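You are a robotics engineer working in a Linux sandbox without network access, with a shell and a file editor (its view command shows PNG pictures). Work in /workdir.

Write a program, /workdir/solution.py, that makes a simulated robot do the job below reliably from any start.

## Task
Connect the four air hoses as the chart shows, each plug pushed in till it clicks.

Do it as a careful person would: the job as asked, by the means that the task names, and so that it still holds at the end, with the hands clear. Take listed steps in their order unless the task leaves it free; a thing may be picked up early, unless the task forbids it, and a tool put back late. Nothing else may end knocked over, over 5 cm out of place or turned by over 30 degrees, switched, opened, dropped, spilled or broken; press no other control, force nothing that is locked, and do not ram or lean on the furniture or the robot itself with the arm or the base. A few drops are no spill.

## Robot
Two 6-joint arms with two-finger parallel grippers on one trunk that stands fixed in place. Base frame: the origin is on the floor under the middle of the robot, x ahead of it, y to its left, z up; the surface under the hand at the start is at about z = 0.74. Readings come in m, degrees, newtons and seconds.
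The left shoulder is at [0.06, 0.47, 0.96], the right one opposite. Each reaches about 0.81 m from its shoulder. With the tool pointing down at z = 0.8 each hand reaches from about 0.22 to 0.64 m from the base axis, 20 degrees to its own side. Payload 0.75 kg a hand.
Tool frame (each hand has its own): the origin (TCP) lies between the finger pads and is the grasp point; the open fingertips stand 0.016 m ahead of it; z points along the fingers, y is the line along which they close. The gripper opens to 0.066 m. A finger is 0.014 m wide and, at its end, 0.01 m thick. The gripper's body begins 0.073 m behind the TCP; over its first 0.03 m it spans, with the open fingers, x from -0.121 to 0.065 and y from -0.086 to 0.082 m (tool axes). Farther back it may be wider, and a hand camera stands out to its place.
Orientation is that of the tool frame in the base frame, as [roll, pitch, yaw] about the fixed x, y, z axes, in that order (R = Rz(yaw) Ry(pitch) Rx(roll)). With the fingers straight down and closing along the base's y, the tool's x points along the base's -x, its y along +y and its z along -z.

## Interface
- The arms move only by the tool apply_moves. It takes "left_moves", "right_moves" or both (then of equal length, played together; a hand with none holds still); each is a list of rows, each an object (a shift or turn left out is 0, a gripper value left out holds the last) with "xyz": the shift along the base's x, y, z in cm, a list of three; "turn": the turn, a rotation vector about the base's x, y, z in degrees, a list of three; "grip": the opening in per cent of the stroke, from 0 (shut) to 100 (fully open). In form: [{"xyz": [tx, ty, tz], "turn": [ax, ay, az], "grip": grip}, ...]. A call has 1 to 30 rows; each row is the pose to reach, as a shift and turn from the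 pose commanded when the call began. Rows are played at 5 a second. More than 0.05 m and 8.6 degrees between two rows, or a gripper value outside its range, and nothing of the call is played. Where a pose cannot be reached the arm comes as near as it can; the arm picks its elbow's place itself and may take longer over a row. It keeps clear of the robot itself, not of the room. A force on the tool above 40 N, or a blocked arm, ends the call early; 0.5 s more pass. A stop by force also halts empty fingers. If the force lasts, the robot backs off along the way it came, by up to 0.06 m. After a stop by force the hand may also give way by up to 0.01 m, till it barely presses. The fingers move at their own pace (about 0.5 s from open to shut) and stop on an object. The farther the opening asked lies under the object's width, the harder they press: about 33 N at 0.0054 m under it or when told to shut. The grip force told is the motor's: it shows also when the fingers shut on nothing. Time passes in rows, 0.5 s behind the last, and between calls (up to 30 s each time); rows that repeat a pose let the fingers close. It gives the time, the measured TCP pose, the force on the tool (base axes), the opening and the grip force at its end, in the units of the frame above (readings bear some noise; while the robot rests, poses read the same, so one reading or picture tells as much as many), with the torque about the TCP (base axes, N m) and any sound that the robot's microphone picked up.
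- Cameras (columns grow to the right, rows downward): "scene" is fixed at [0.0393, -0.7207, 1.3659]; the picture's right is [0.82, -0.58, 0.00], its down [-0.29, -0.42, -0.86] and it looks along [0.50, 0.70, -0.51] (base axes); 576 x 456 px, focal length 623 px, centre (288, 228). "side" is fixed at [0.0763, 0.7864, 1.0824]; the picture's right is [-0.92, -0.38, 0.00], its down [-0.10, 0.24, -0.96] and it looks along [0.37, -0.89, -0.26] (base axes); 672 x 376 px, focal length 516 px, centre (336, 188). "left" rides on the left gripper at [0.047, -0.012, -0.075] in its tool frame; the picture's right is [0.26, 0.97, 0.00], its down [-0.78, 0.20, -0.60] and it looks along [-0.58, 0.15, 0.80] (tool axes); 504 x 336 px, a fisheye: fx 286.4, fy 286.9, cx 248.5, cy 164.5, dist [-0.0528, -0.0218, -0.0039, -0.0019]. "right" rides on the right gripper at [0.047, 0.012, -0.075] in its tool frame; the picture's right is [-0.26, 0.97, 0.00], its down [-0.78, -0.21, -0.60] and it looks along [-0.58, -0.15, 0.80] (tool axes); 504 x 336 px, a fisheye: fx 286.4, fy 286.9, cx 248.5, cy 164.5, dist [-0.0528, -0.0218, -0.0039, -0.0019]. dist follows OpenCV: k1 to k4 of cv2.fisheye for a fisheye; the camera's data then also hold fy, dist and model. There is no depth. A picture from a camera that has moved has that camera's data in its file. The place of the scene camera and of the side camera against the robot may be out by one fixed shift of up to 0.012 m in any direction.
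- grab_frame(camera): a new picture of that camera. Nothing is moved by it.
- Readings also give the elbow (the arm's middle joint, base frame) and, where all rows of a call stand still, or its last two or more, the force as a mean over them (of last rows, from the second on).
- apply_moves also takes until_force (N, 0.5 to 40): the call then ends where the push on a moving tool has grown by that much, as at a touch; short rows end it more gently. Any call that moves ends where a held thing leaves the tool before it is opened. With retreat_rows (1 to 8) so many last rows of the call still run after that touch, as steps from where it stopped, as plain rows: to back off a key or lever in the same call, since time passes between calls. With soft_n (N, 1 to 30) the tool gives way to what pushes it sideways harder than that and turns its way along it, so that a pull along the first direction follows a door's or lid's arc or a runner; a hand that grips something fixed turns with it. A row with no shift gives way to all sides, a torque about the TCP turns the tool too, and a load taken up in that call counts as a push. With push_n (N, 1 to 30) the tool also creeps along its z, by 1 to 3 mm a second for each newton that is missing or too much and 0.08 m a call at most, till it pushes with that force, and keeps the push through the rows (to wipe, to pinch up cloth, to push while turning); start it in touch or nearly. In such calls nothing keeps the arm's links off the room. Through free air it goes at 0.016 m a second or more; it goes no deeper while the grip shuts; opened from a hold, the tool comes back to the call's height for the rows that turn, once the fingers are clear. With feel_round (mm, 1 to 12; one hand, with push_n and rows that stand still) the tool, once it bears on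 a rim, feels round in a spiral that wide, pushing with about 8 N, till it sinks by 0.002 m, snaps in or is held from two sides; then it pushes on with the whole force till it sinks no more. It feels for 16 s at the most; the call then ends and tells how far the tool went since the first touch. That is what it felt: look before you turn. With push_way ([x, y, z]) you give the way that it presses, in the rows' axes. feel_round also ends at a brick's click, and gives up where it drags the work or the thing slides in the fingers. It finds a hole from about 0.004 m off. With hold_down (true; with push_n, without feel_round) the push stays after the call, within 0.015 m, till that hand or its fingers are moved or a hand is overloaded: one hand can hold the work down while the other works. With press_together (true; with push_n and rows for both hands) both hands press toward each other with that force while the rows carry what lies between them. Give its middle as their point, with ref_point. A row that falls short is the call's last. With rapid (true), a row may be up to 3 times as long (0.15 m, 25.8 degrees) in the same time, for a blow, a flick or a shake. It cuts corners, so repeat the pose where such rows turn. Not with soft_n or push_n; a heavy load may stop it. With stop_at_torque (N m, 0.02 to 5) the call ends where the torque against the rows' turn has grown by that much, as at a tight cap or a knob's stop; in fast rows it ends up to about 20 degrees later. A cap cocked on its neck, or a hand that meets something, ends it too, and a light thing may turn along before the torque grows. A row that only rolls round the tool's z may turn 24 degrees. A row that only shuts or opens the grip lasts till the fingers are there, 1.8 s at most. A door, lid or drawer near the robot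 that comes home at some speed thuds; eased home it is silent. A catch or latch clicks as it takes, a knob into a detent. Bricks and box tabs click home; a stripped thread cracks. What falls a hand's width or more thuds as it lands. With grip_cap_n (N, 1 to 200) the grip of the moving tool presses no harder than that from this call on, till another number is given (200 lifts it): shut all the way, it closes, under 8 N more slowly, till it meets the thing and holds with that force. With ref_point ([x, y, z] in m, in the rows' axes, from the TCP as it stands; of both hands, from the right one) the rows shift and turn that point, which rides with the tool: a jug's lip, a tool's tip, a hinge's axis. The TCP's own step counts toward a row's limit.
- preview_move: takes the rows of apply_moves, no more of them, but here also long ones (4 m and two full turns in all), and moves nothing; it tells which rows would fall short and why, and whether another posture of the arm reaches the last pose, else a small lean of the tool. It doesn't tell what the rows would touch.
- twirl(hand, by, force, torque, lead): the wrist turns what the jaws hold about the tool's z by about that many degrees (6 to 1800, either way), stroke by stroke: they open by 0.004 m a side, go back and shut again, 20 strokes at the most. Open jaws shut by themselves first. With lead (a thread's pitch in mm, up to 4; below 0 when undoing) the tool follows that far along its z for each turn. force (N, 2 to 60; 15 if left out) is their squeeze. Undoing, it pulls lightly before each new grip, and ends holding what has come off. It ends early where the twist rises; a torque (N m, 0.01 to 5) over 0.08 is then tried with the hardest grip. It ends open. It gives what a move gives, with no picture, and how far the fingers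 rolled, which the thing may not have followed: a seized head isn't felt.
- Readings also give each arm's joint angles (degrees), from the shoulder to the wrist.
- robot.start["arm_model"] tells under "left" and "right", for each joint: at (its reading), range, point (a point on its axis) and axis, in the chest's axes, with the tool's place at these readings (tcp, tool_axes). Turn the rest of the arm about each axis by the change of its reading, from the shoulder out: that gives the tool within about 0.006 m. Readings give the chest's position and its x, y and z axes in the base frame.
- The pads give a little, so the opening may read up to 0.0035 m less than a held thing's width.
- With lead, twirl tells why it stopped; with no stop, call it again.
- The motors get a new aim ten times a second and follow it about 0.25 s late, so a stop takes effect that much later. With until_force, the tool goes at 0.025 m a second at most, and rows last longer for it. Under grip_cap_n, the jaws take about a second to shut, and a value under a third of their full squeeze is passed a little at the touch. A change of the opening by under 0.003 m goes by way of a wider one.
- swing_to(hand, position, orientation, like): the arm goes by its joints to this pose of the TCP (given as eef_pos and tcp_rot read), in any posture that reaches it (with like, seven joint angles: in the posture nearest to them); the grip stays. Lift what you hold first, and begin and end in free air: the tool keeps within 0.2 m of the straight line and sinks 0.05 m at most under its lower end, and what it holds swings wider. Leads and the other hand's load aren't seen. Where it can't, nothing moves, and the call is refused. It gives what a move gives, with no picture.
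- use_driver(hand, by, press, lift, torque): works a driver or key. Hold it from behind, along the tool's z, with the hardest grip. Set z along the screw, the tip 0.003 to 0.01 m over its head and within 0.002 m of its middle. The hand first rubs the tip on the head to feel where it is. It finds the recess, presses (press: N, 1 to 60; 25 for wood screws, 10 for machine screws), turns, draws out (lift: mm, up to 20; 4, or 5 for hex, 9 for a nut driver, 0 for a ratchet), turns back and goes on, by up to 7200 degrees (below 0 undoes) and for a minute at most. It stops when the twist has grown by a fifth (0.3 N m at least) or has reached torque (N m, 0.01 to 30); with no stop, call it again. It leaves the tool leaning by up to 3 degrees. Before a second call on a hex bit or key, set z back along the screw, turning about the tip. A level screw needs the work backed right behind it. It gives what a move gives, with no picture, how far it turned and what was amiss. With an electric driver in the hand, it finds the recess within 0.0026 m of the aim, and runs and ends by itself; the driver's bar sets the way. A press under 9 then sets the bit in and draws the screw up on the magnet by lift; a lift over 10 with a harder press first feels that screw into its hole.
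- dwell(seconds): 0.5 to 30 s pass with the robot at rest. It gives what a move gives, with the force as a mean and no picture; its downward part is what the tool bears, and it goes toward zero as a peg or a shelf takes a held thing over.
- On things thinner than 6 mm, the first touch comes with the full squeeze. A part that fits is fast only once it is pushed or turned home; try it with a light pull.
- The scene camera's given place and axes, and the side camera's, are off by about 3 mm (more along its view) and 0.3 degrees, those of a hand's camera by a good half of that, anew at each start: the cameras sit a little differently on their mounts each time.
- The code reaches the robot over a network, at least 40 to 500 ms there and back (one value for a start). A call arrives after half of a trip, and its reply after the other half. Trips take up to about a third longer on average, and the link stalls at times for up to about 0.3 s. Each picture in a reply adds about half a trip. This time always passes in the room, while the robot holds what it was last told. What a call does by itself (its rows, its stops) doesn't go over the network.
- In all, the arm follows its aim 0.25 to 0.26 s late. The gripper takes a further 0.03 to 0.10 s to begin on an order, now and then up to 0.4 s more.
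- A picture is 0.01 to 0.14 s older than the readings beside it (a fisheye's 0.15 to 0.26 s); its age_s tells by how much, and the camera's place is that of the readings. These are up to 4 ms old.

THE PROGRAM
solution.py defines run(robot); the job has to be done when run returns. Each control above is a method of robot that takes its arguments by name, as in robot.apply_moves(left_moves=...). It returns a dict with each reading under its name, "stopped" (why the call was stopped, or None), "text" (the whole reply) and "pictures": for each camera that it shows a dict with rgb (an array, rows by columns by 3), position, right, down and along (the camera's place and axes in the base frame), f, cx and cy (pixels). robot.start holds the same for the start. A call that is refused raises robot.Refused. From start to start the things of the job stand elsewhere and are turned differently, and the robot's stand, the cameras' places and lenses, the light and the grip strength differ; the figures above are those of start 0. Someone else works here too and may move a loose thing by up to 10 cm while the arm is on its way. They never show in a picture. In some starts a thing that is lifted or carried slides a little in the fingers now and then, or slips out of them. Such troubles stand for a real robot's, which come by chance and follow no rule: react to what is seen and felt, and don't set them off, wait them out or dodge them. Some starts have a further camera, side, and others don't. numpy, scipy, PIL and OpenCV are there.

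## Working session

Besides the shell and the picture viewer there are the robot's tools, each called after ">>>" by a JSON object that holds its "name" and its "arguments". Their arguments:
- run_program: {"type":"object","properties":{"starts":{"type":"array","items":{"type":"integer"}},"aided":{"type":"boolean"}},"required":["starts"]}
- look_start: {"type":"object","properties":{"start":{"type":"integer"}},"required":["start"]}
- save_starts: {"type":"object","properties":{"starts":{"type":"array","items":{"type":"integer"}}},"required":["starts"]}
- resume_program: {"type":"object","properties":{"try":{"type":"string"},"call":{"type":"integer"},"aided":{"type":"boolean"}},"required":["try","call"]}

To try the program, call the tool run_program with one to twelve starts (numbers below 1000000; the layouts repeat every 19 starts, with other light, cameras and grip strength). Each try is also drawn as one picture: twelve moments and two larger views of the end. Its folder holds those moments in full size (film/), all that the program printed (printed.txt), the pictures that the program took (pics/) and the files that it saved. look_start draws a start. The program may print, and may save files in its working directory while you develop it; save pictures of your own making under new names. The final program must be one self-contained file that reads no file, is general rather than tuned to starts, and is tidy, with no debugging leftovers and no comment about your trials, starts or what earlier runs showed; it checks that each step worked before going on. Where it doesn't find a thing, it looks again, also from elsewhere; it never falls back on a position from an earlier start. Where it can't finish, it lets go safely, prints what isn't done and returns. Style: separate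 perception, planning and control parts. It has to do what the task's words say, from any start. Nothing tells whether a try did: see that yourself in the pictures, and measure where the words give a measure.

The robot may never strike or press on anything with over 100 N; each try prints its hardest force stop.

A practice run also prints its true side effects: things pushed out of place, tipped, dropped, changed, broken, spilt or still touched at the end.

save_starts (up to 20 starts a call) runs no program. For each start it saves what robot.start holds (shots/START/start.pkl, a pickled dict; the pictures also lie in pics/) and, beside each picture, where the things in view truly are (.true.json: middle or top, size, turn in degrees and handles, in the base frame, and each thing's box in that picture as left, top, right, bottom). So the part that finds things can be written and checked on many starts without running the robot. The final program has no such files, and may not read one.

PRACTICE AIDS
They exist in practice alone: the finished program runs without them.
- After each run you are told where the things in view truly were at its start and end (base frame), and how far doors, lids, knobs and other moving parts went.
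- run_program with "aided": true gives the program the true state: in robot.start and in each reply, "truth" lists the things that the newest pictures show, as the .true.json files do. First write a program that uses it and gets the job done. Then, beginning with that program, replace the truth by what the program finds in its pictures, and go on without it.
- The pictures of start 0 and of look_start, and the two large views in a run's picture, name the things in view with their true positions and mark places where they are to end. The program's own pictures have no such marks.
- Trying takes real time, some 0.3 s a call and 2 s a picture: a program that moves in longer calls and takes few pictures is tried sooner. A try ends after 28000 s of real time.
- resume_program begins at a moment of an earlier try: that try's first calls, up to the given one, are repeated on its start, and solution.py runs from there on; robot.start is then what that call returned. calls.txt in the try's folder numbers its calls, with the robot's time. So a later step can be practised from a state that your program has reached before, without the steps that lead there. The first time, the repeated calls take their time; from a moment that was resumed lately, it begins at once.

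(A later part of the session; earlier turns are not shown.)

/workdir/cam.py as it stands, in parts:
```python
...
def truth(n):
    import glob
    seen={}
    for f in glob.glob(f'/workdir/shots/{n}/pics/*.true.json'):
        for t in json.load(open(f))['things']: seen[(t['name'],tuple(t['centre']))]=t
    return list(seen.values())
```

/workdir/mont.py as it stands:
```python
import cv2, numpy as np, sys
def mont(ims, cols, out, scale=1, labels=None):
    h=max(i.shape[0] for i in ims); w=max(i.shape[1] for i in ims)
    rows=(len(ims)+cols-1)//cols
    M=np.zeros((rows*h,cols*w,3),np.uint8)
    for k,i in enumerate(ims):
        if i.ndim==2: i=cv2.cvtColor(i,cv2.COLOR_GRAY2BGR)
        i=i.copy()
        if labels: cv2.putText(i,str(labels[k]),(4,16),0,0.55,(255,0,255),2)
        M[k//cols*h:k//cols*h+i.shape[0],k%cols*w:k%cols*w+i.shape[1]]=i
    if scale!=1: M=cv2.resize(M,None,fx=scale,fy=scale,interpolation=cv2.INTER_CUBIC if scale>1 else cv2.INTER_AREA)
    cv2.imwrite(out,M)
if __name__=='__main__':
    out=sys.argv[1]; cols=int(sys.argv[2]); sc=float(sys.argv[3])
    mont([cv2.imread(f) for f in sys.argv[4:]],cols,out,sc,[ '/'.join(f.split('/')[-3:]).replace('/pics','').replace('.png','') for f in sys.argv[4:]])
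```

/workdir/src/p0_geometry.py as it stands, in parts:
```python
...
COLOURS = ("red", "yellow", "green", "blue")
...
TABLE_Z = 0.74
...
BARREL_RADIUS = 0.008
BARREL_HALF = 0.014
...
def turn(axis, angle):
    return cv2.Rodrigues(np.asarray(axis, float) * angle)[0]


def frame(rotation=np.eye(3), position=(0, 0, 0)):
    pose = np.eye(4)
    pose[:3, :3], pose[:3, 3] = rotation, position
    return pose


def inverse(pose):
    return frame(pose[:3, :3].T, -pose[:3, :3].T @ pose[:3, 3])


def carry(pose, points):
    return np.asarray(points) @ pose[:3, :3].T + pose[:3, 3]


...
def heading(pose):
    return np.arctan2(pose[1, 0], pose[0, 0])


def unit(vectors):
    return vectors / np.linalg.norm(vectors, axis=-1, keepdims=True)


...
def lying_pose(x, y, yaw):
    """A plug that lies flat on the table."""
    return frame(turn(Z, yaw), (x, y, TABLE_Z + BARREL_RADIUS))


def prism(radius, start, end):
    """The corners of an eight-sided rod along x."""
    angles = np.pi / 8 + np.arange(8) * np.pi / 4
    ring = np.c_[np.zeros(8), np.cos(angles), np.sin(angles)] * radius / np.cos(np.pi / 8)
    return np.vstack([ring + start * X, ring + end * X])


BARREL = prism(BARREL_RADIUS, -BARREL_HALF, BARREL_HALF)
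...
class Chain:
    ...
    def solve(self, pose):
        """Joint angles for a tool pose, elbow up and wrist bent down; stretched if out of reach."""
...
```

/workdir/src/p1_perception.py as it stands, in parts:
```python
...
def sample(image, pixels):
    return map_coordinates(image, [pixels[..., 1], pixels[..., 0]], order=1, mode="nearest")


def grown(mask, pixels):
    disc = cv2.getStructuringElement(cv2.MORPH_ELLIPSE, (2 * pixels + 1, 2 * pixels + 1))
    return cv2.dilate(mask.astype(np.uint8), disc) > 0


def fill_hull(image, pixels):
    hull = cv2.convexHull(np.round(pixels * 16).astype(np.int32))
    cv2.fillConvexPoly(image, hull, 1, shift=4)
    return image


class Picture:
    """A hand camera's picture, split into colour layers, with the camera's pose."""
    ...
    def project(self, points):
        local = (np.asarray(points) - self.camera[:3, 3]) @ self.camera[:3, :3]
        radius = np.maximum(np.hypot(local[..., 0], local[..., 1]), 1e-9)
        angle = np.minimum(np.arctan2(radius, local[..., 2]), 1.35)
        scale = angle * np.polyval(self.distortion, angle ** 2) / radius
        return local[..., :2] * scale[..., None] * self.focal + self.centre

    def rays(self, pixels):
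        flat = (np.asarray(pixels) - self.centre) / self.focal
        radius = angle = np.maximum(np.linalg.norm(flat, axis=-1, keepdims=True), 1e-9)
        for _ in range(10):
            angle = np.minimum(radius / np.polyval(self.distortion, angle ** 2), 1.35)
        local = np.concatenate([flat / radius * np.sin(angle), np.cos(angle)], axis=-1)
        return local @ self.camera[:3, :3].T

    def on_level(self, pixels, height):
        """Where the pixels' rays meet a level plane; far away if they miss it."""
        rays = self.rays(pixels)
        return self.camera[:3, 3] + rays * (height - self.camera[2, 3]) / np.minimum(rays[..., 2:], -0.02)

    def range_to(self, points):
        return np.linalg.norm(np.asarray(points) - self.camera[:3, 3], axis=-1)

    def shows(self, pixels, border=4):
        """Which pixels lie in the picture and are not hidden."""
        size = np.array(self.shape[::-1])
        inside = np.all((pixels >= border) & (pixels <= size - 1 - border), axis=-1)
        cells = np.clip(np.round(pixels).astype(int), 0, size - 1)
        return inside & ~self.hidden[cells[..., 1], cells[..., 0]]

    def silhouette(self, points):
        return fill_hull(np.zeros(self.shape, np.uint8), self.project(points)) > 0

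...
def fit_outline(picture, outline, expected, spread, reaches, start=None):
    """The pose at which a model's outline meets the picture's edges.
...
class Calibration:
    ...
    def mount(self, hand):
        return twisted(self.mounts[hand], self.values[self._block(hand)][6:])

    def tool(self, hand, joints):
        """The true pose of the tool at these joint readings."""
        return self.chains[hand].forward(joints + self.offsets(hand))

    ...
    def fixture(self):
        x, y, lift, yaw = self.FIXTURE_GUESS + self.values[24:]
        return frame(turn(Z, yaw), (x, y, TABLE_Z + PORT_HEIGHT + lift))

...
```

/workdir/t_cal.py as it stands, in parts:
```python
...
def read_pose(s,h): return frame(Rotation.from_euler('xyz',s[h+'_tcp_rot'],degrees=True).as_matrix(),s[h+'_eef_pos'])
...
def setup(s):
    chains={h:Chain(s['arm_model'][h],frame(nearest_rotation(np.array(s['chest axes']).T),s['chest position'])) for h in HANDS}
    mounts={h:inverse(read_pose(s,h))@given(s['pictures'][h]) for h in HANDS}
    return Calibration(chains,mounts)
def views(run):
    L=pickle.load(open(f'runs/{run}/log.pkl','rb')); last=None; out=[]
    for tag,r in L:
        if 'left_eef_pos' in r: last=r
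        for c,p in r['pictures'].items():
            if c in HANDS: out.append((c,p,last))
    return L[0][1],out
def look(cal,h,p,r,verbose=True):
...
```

View /workdir/v/a.png

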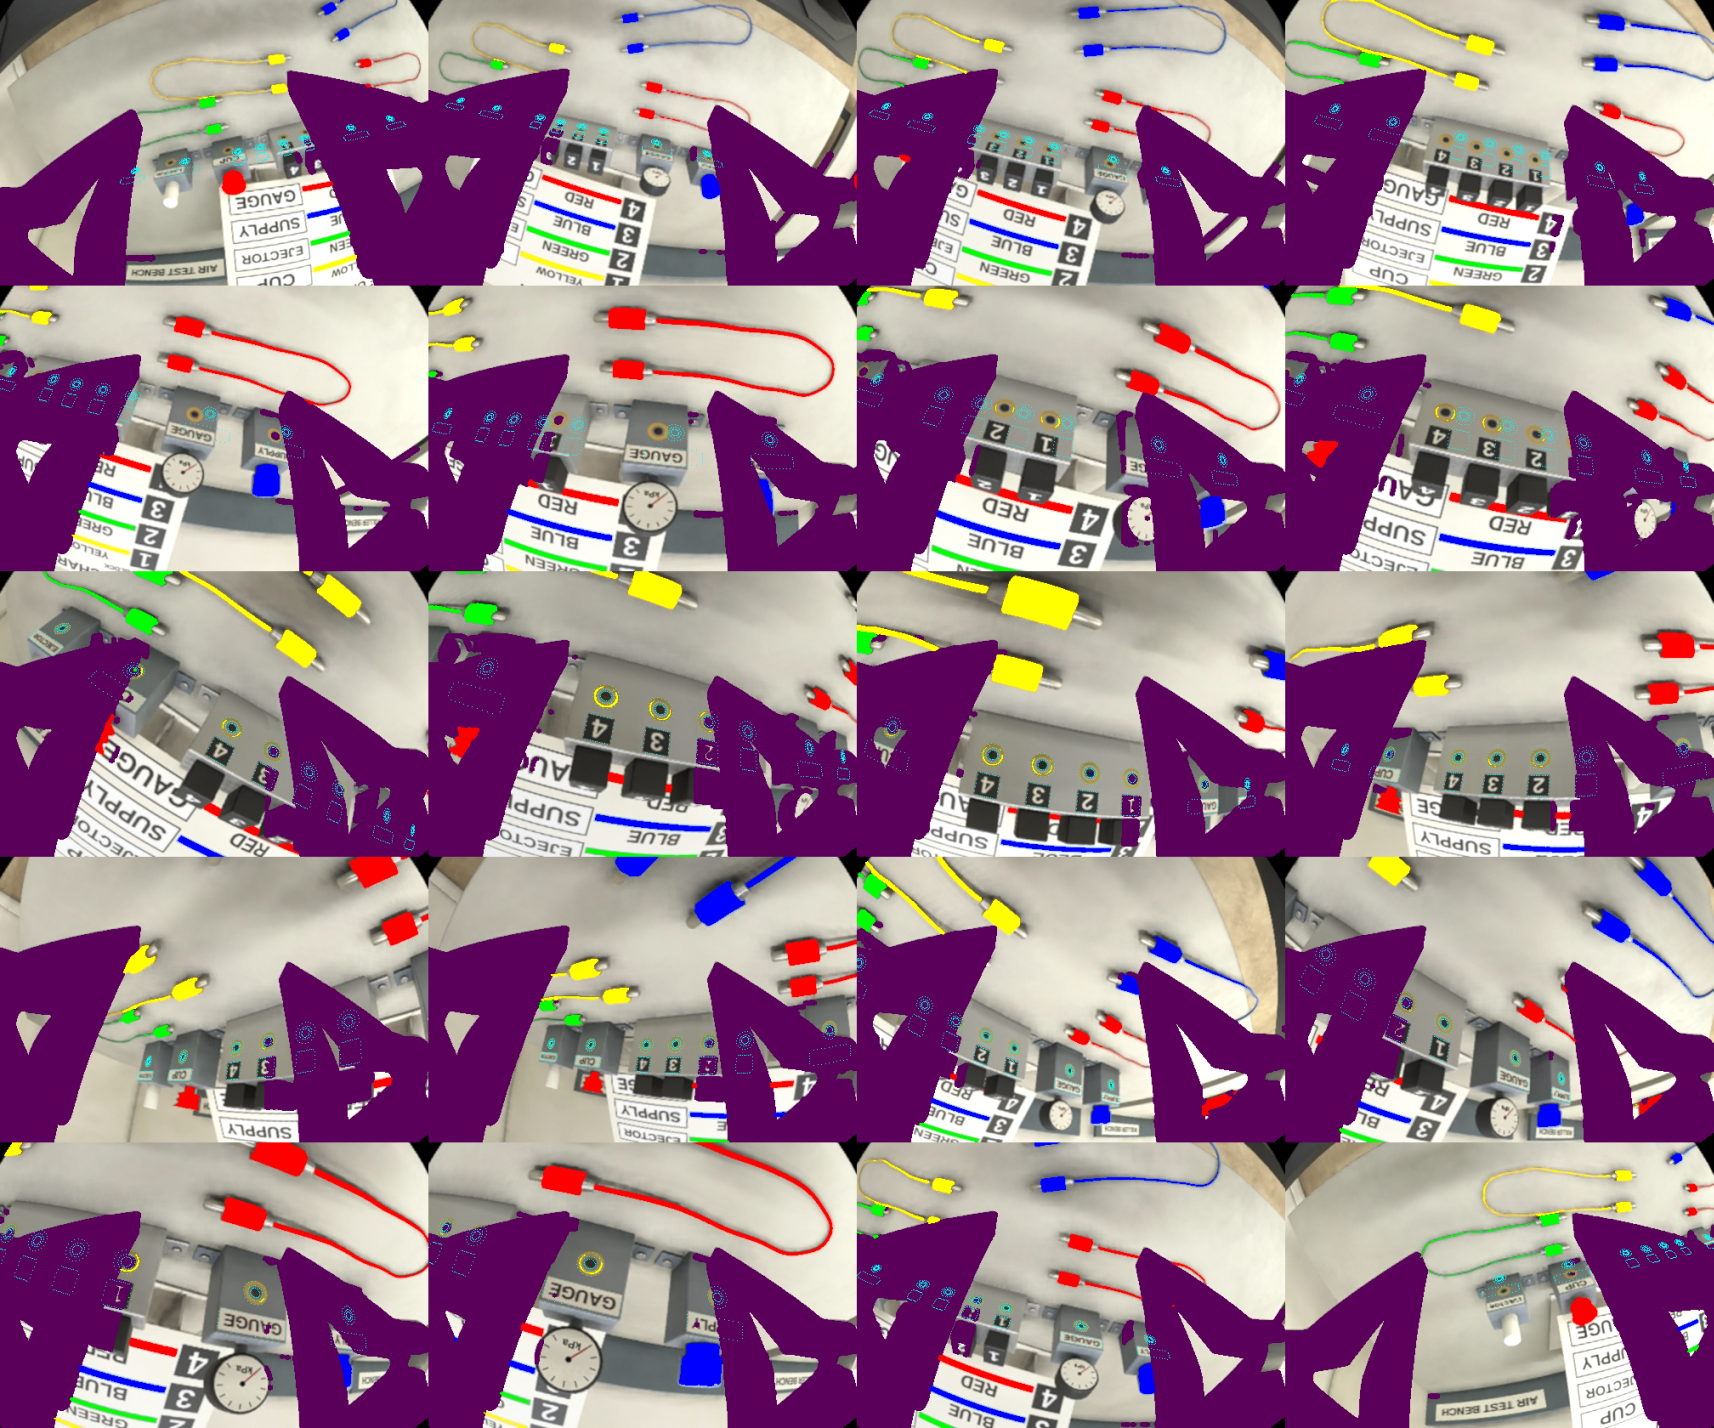

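```bash
cd /workdir/src && cat > p2_plugs.py <<'EOF'
# --- plugs ----------------------------------------------------------------------------

@dataclass(eq=False)
class Plug:
    """A loose plug. lead is the evidence that its pose's x points at the nipple."""
    colour: str
    pose: np.ndarray
    lead: float
    seen_from: float


def reversed_pose(pose):
    return pose @ frame(turn(Z, np.pi))


def barrel_outline(picture, colour, visible):
    """The outline of a barrel, for fit_outline; visible(points, pixels) tells what may be used."""
    def outline(pose):
        corners = picture.project(carry(pose, BARREL))
        hull = cv2.convexHull(corners.astype(np.float32), returnPoints=False).ravel()
        points, normals = [], []
        for first, second in zip(hull, np.roll(hull, -1)):
            edge = corners[second] - corners[first]
            count = int(np.linalg.norm(edge) / 2.2 + 0.3)
            normal = unit(edge[::-1] * (1, -1))
            normal *= np.sign(normal @ (corners[first] - corners.mean(axis=0)))
            for share in (np.arange(count) + 0.75) / (count + 0.5):
                points.append(BARREL[first] + share * (BARREL[second] - BARREL[first]))
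                normals.append(normal)
        points, normals = np.reshape(points, (-1, 3)), np.reshape(normals, (-1, 2))
        pixels = picture.project(carry(pose, points))
        near_end = np.sign(carry(inverse(pose), picture.camera[:3, 3])[0])
        metal = picture.silhouette(carry(pose, prism(0.0048, near_end * BARREL_HALF, near_end * 0.034)))
        keep = visible(carry(pose, points), pixels + 1.5 * normals) & (sample(metal * 1.0, pixels) < 0.5)
        return points[keep], normals[keep], np.full(keep.sum(), colour)
    return outline


def match_barrel(picture, evidence, poses, leeway):
    """Of barrels that share a middle, the one that best covers the evidence, shifted by up to
    leeway pixels: its pose, the pixel of its middle and the share that it covers."""
    middle = picture.project(poses[0][:3, 3])
    outlines = [picture.project(carry(pose, BARREL)) - middle for pose in poses]
    rim = max(2, round(picture.focal[0] * 0.003 / picture.range_to(poses[0][:3, 3])))
    half = int(np.abs(outlines).max()) + rim + 1
    size = 2 * (half + leeway) + 1
    shift = np.float32([[1, 0, half + leeway - middle[0]], [0, 1, half + leeway - middle[1]]])
    patch = cv2.warpAffine(evidence, shift, (size, size))
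    best = (None, None, -np.inf)
    for pose, outline in zip(poses, outlines):
        inside = fill_hull(np.zeros((2 * half + 1,) * 2, np.uint8), outline + half) > 0
        template = (1.5 * inside - 0.5 * grown(inside, rim)).astype(np.float32)
        scores = cv2.matchTemplate(patch, template, cv2.TM_CCORR)
        _, score, _, place = cv2.minMaxLoc(scores / -template.clip(max=0).sum() ** 0 )
        if score > best[2]:
            best, area = (pose, middle + np.array(place) - leeway, score), inside.sum()
    return best[0], best[1], best[2] / area


def colour_evidence(picture, colour):
    """1 where the colour shows, -1 where it doesn't, 0 where that can't be told."""
    return np.where(picture.masks[colour], 1, np.where(picture.hidden, 0, -1)).astype(np.float32)


def hose_lead(picture, colour, pose):
    """From -1 to 1: how much more hose shows behind the barrel than ahead of it."""
    barrel = picture.silhouette(carry(pose, BARREL))
    level = np.percentile(picture.layers[colour][barrel], 60)
    covered = grown(barrel, 2) * 1.0
    along, across = np.meshgrid(np.linspace(0.025, 0.042, 8), np.linspace(-1, 1, 9), indexing="ij")
    shares = []
    for end in (-1, 1):
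        stub = np.dstack([end * along, across * (0.002 + 0.3 * (along - 0.025)), -0.15 * (along - 0.025)])
        pixels = picture.project(carry(pose, stub))
        seen = (picture.shows(pixels, 1) & (sample(covered, pixels) == 0)).all(axis=1)
        strength = np.clip((sample(picture.layers[colour], pixels).max(axis=1) / level - 0.12) / 0.25, 0, 1)
        shares.append(np.where(seen, strength, 0.5).mean())
    return shares[0] - shares[1]


LYING_SPREAD = np.diag(np.r_[0.006, 0.006, 0.0012, 1e-4, np.radians([3, 15])] ** 2)


def find_lying_plugs(picture, colour, allowed):
    """The plugs of one colour that lie on the table, among the allowed pixels."""
    level = TABLE_Z + BARREL_RADIUS
    evidence = colour_evidence(picture, colour)
    thickness = cv2.distanceTransform((picture.masks[colour] & allowed).astype(np.uint8), cv2.DIST_L2, 5)
    pixels = np.argwhere(thickness > 2)[:, ::-1]
    places = picture.on_level(pixels, level)
    radii = picture.focal[0] * BARREL_RADIUS / picture.range_to(places)
    fullness = thickness[pixels[:, 1], pixels[:, 0]] / radii
    plugs = []
    for _ in range(6):
        if not len(pixels) or fullness.max() < 0.6:
            break
        peak = np.minimum(fullness, 1.1).argmax()
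        poses = [lying_pose(*places[peak, :2], yaw) for yaw in np.radians(np.arange(0, 180, 10))]
        pose, middle, covered = match_barrel(picture, evidence, poses, int(1.5 * radii[peak]))
        pose = frame(pose[:3, :3], picture.on_level(middle, level))
        outline = barrel_outline(picture, colour, lambda points, at: picture.shows(at, 2))
        reaches = (max(3, round(radii[peak] / 4)), 3, 2, 2)
        fit = fit_outline(picture, outline, pose, LYING_SPREAD, reaches) if covered > 0.55 else None
        used = grown(picture.silhouette(carry(pose, BARREL)), 2)
        fullness[used[pixels[:, 1], pixels[:, 0]]] = fullness[peak] = 0
        if fit and fit.support > 0.6 and fit.edges > 2.0 * radii[peak]:
            evidence[used] = 0
            lead = hose_lead(picture, colour, fit.pose)
            plugs.append(Plug(colour, fit.pose if lead >= 0 else reversed_pose(fit.pose), abs(lead),
                              picture.range_to(fit.pose[:3, 3])))
    return plugs


HELD_SPREAD = np.diag(np.r_[0.003, 0.0015, 0.003, 1e-4, np.radians([8, 1.5])] ** 2)


def find_held_plug(picture, colour, expected, opening):
    """The pose in the tool's frame of the plug between the fingers, or None."""
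    eye = carry(inverse(picture.tool), picture.camera[:3, 3])

    def visible(points, pixels):
        sight = carry(inverse(picture.tool), points) - eye
        share = (np.sign(eye[1]) * (opening / 2 - 0.001) - eye[1]) / (sight[:, 1] + 1e-9)
        x, _, z = (eye + share[:, None] * sight).T
        behind_finger = (share > 0) & (z < 0.0175) & (np.abs(x) < 0.0075 + 0.3 * (0.016 - z))
        return ~behind_finger & np.all((pixels > 2) & (pixels < np.array(picture.shape[::-1]) - 3), axis=1)

    poses = [picture.tool @ frame(turn(Y, pitch) @ expected[:3, :3], expected[:3, 3])
             for pitch in np.radians(np.arange(-40, 41, 8))]
    pose, middle, covered = match_barrel(picture, colour_evidence(picture, colour), poses, 35)
    if covered < 0.5:
        return None
    place = picture.camera[:3, 3] + picture.rays(middle) * picture.range_to(pose[:3, 3])
    pose = frame(pose[:3, :3], place)
    fit = fit_outline(picture, barrel_outline(picture, colour, visible), pose, HELD_SPREAD, (7, 5, 3, 2, 2))
    if fit is None or fit.support < 0.55:
        return None
    return inverse(picture.tool) @ fit.pose


EOF
sed -i 's| / -template.clip(max=0).sum() \*\* 0 )|)|' p2_plugs.py
cd /workdir && cat > t_plug.py <<'EOF'
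from t_cal import *
exec(open('src/p2_plugs.py').read())
from cam import truth
def draw(im,pic,pose,col=(255,255,255)):
    u=pic.project(carry(pose,BARREL)); cv2.polylines(im,[cv2.convexHull((u*16).astype(np.int32))],True,col,1,cv2.LINE_AA,4)
    a,b=pic.project(carry(pose,[[0,0,0],[0.028,0,0]])); cv2.line(im,tuple((a*16).astype(int)),tuple((b*16).astype(int)),(255,0,255),1,cv2.LINE_AA,4)
if __name__=='__main__':
  for run in sys.argv[1:]:
    s,V=views(run); cal=setup(s); ims=[]; n=int(run.split('start')[1])
    for h,p,r in V: look(cal,h,p,r,False)
    T=[t for t in truth(n) if 'plug' in t['name']]; E=[]
    for h,p,r in V:
        q=cal.chains[h].solve(read_pose(r,h)); Tt=cal.tool(h,q); pic=Picture(p,Tt@cal.mount(h),Tt,r[h+'_width'])
        uv=np.dstack(np.meshgrid(np.arange(504),np.arange(336))); P=pic.on_level(uv,0.748); allowed=(P[...,0]<cal.fixture[0,3])&(pic.range_to(P)<0.55)
        im=p['rgb'][...,::-1].copy(); t0=time.time()
        for c in COLOURS:
            for pl in find_lying_plugs(pic,c,allowed):
                draw(im,pic,pl.pose); cen=carry(pl.pose,[0.003,0,0])
                t=min((t for t in T if t['name'].startswith(c)),key=lambda t:np.linalg.norm(t['centre']-cen))
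                yaw=(t['yaw']+90)%180-90+(90 if c in('yellow','green') else -90)
                e=np.r_[(cen-t['centre'])*1000,(np.degrees(heading(pl.pose))-yaw+180)%360-180,np.degrees(np.arcsin(pl.pose[2,0])),pl.lead,pl.seen_from]; E.append(e)
                if np.abs(e[:3]).max()>4 or abs(e[3])>8: print(len(ims),h,c,e)
        ims.append(im)
    E=np.array(E); print(run,len(E),'median',np.median(E,0),'mad',np.median(np.abs(E-np.median(E,0)),0),time.time()-t0)
    m=E[:,6]<0.2; print('near',m.sum(),E[m].mean(0),E[m].std(0))
    mont(ims[:20],4,'v/a.png',0.85)
EOF
time python3 t_plug.py 003_start1 003_start4 003_start7
```

```text
0 right yellow [ 0.41  4.63 -0.06 -2.61  0.02  0.48  0.44]
12 left green [ 3.11 -4.02 -0.44 -1.65  0.19  0.19  0.37]
003_start1 125 median [ 1.29  1.25 -0.06 -2.91  0.12  0.94  0.26] mad [0.6  0.69 0.1  0.55 0.47 0.06 0.07] 0.06545448303222656
near 30 [ 1.21  0.93  0.05 -2.86  0.14  0.8   0.17] [0.89 0.65 0.31 0.96 0.96 0.22 0.02]
0 right red [ 4.46  1.62 -0.07 -4.37  0.44  0.94  0.52]
0 right red [ 4.98  0.54 -0.04 -4.08  0.23  0.88  0.5 ]
1 left red [ 4.59  0.11 -0.19 -2.65 -0.33  1.    0.4 ]
1 left red [ 4.65  0.1  -0.12 -2.56  0.02  1.    0.39]
1 left blue [ 4.67  1.11  0.01 -4.58  0.65  1.    0.38]
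2 left red [ 5.49 -1.08 -0.12 -2.74 -0.12  0.94  0.38]
2 left red [ 5.46 -1.08 -0.07 -3.04 -0.16  0.75  0.37]
2 left yellow [ 4.29 -2.99 -0.24 -1.37  0.85  0.56  0.45]
3 left red [ 5.27 -0.88 -0.08 -2.91 -0.45  1.    0.29]
3 left green [ 4.71 -3.7  -0.18 -0.97  0.02  0.25  0.43]
3 left green [ 4.24 -4.03 -0.36 -0.43  0.26  0.25  0.42]
4 left red [ 5.91 -2.02  0.   -2.63  1.06  0.44  0.35]
5 left red [ 5.76 -0.62 -0.04 -3.05 -0.1   0.31  0.33]
5 left blue [ 6.17 -1.25 -0.38 -4.44 -0.8   0.19  0.27]
8 left red [ 4.71 -0.12 -0.16 -3.11 -0.11  0.81  0.18]
11 left blue [ 5.3  -1.58  0.1  -4.01  0.5   0.56  0.16]
12 left red [ 4.76 -2.27  0.08 -3.2  -0.14  0.25  0.27]
12 left red [  3.24   0.57  -0.2  177.38   1.06   0.     0.27]
13 left red [ 6.55 -2.18 -0.09 -3.39  0.19  0.25  0.29]
13 left red [ 6.4  -2.04  0.08 -2.63  0.57  0.25  0.28]
13 left blue [ 5.4  -0.76  0.44 -5.12  1.54  0.75  0.21]
14 left red [ 4.52 -0.12  0.18 -1.81 -0.72  1.    0.22]
14 left blue [ 4.43  0.56 -0.04 -3.24 -3.19  0.56  0.19]
18 left red [ 4.74 -0.8  -0.16 -2.5   0.09  0.81  0.36]
18 left red [ 4.73 -0.92 -0.12 -3.02 -0.38  0.81  0.36]
18 left blue [ 4.79 -0.55 -0.01 -3.92 -0.23  0.5   0.31]
19 right red [ 5.3   0.22 -0.24 -3.4  -0.17  1.    0.36]
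19 right red [ 4.91  0.75 -0.28 -2.77 -0.31  1.    0.38]
19 right yellow [ 4.09 -1.24 -0.13 -3.29  0.36  1.    0.34]
19 right blue [ 5.23 -0.29 -0.06 -5.73  0.44  0.94  0.38]
20 right red [ 5.28 -0.65 -0.31 -2.17 -0.46  1.    0.29]
20 right red [ 6.15 -1.05 -0.55 -1.53 -1.52  0.62  0.26]
20 right yellow [ 4.21  0.19 -0.01 -3.07  0.04  0.56  0.26]
20 right yellow [ 4.59 -2.4  -0.52 -1.75  0.21  1.    0.29]
20 right green [ 4.17 -1.24 -0.23 -2.54  0.22  0.56  0.37]
20 right green [ 4.67 -1.79 -0.22 -1.88  0.16  0.62  0.38]
21 right red [ 5.32  0.22 -0.01 -4.34  0.1   0.88  0.33]
21 right green [ 4.95 -1.   -0.39 -3.23  0.58  1.    0.24]
21 right green [ 5.13 -1.5  -0.55 -2.72 -0.76  1.    0.27]
22 right red [ 5.15  1.42 -0.04 -6.29  1.83  0.62  0.31]
22 right red [ 5.55  1.21 -0.23 -5.27  0.56  0.62  0.29]
22 right green [ 4.2  -0.8  -0.43 -4.37 -1.54  1.    0.21]
23 right green [ 4.46 -1.89 -0.48 -3.82 -0.93  0.94  0.24]
24 right yellow [ 4.4  -1.27 -0.33 -2.64  0.74  0.38  0.22]
24 right green [ 4.38 -1.65 -0.25 -3.05  0.04  0.44  0.3 ]
25 right red [ 4.64 -0.16 -0.3  -3.55  0.14  0.75  0.18]
27 right red [ 4.72 -0.3   0.27 -1.56 -0.59  1.    0.13]
27 right green [ 5.05 -3.72 -0.27 -1.49 -0.02  0.12  0.28]
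28 right red [ 4.41 -0.53  0.43 -5.86  3.31  0.94  0.18]
28 right blue [ 5.    0.4   0.17 -6.69  0.53  0.31  0.24]
28 right blue [ 4.6   0.75 -0.08 -3.97  0.73  0.31  0.23]
29 right red [ 4.82  0.51  0.15 -5.37  2.02  0.69  0.24]
30 right red [ 5.54  1.43 -0.15 -2.42  0.64  1.    0.27]
30 right yellow [ 4.54 -0.57 -0.49 -3.87 -0.45  0.75  0.15]
31 right red [ 4.87 -1.99  0.08 -2.73  0.14  0.62  0.22]
31 right red [ 5.64 -1.94 -0.6  -2.67 -0.83  0.69  0.19]
31 right yellow [ 4.18 -0.98 -0.24 -1.88  1.14  0.94  0.22]
31 right green [ 5.19 -4.03 -0.41 -2.23  0.13  0.25  0.36]
32 right yellow [ 4.41 -1.94 -0.43 -3.34 -0.77  1.    0.2 ]
32 right yellow [ 4.43 -0.18 -0.08 -2.14  1.04  0.44  0.19]
34 right green [ 4.   -0.46  0.2  -3.36 -0.7   0.56  0.15]
35 right red [ 5.53  0.7  -0.28 -3.68  0.45  1.    0.32]
35 right red [ 5.35  1.47 -0.28 -3.65  0.66  1.    0.35]
35 right yellow [ 4.1  -0.45 -0.17 -2.88  0.16  1.    0.28]
35 right green [ 4.03 -1.41 -0.21 -1.78  0.81  1.    0.33]
35 right blue [ 5.48  0.1  -0.08 -4.72  0.63  0.75  0.36]
003_start4 79 median [ 4.67 -0.62 -0.13 -2.91  0.16  0.81  0.29] mad [0.53 0.8  0.12 0.68 0.42 0.19 0.07] 0.291717529296875
near 15 [ 4.4  -0.58  0.05 -3.14 -0.1   0.72  0.17] [0.57 0.69 0.45 1.05 1.37 0.2  0.02]
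0 right red [-4.82  1.68 -0.03 11.42  0.13  0.97  0.39]
0 right blue [-4.51  3.36 -0.28 -9.65 -0.29  1.    0.4 ]
0 right blue [-4.13  3.87 -0.2  -3.41 -0.46  0.62  0.42]
1 left red [-2.74  1.54 -0.09 12.27  0.31  1.    0.44]
1 left blue [-2.69  1.63 -0.15 -8.3  -0.45  1.    0.46]
2 left red [-2.94  0.87 -0.26 12.26  0.1   1.    0.35]
3 left red [-2.45  2.2  -0.46 12.48 -0.08  1.    0.26]
3 left blue [ -2.75   1.23  -0.28 -11.74   0.87   1.     0.29]
5 left red [-3.73  2.31 -0.08 11.85  0.86  0.75  0.27]
6 left blue [-3.77  1.87  0.03 -9.76  0.12  0.44  0.21]
7 left blue [-3.28  2.09 -0.34 -9.32  0.3   0.62  0.18]
8 left red [-3.16  3.03 -0.17 12.02  0.84  0.5   0.17]
8 left blue [-3.33  2.76 -0.05 -9.21 -0.31  1.    0.18]
10 left red [-3.78  1.65  0.39 13.12 -1.49  0.5   0.1 ]
10 left blue [-3.97 -0.22  0.99 -8.19 -0.65  0.5   0.13]
11 left red [-3.62  1.84  0.28 13.34 -1.65  0.5   0.16]
11 left blue [ -4.12   2.06   0.22 -10.2   -0.12   0.44   0.2 ]
12 left red [-3.75  0.31  0.16 11.23  1.77  0.88  0.2 ]
12 left green [-1.31 -5.28 -0.04  4.5   1.25  0.19  0.44]
12 left green [-1.28 -7.79 -0.91  1.31 -0.16  0.    0.42]
12 left blue [-3.58  0.43  0.02 -9.47  0.55  0.44  0.23]
13 left red [-2.88  1.09  0.29 13.17 -0.97  0.94  0.22]
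13 left green [ 1.02 -4.71 -0.25  6.84  1.43  0.38  0.47]
13 left green [ 0.1  -4.73 -0.64  2.79  0.89  0.    0.43]
14 left red [-3.53  1.9  -0.06 11.01  1.33  1.    0.2 ]
18 left red [-3.09  0.97 -0.34 12.09 -0.66  1.    0.31]
19 right red [-4.09  1.75 -0.07 11.02  0.14  0.94  0.4 ]
20 right red [-4.31  1.16 -0.22 12.07  0.97  1.    0.28]
20 right blue [-4.    1.53 -0.09 -5.34 -0.21  0.5   0.34]
20 right blue [-4.26  1.61 -0.12 -8.8  -0.29  1.    0.3 ]
21 right blue [ -3.98   5.33  -0.18 -14.53   1.07   0.25   0.38]
21 right blue [ -2.26   3.5   -0.24 -11.75   1.28   0.5    0.41]
22 right blue [-1.93  5.28  0.06 -9.01  0.44  0.25  0.39]
25 right blue [-3.63  2.42 -0.26 -8.55 -0.02  0.5   0.19]
26 right blue [-4.19  1.69  0.1  -2.3  -3.06  0.81  0.18]
29 right blue [ -3.34   2.96  -0.33 -10.89   0.46   0.56   0.29]
30 right blue [ -1.1    4.66  -0.09 -13.17   2.05   0.81   0.32]
30 right blue [  1.01   6.    -0.2  -11.14   1.36   0.88   0.36]
31 right blue [-4.32  1.18  0.15 -8.82  0.17  0.75  0.23]
35 right red [-4.22  1.61 -0.08 11.4   0.63  0.75  0.38]
003_start7 116 median [-2.69  1.78 -0.09 -2.03  0.31  0.88  0.27] mad [0.68 0.61 0.12 3.63 0.54 0.12 0.08] 0.310286283493042
near 31 [-2.93  1.82  0.04 -1.57 -0.13  0.74  0.17] [0.73 0.77 0.4  6.19 1.25 0.24 0.03]
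real	1m7.699s
user	1m3.733s
sys	0m1.369s
```

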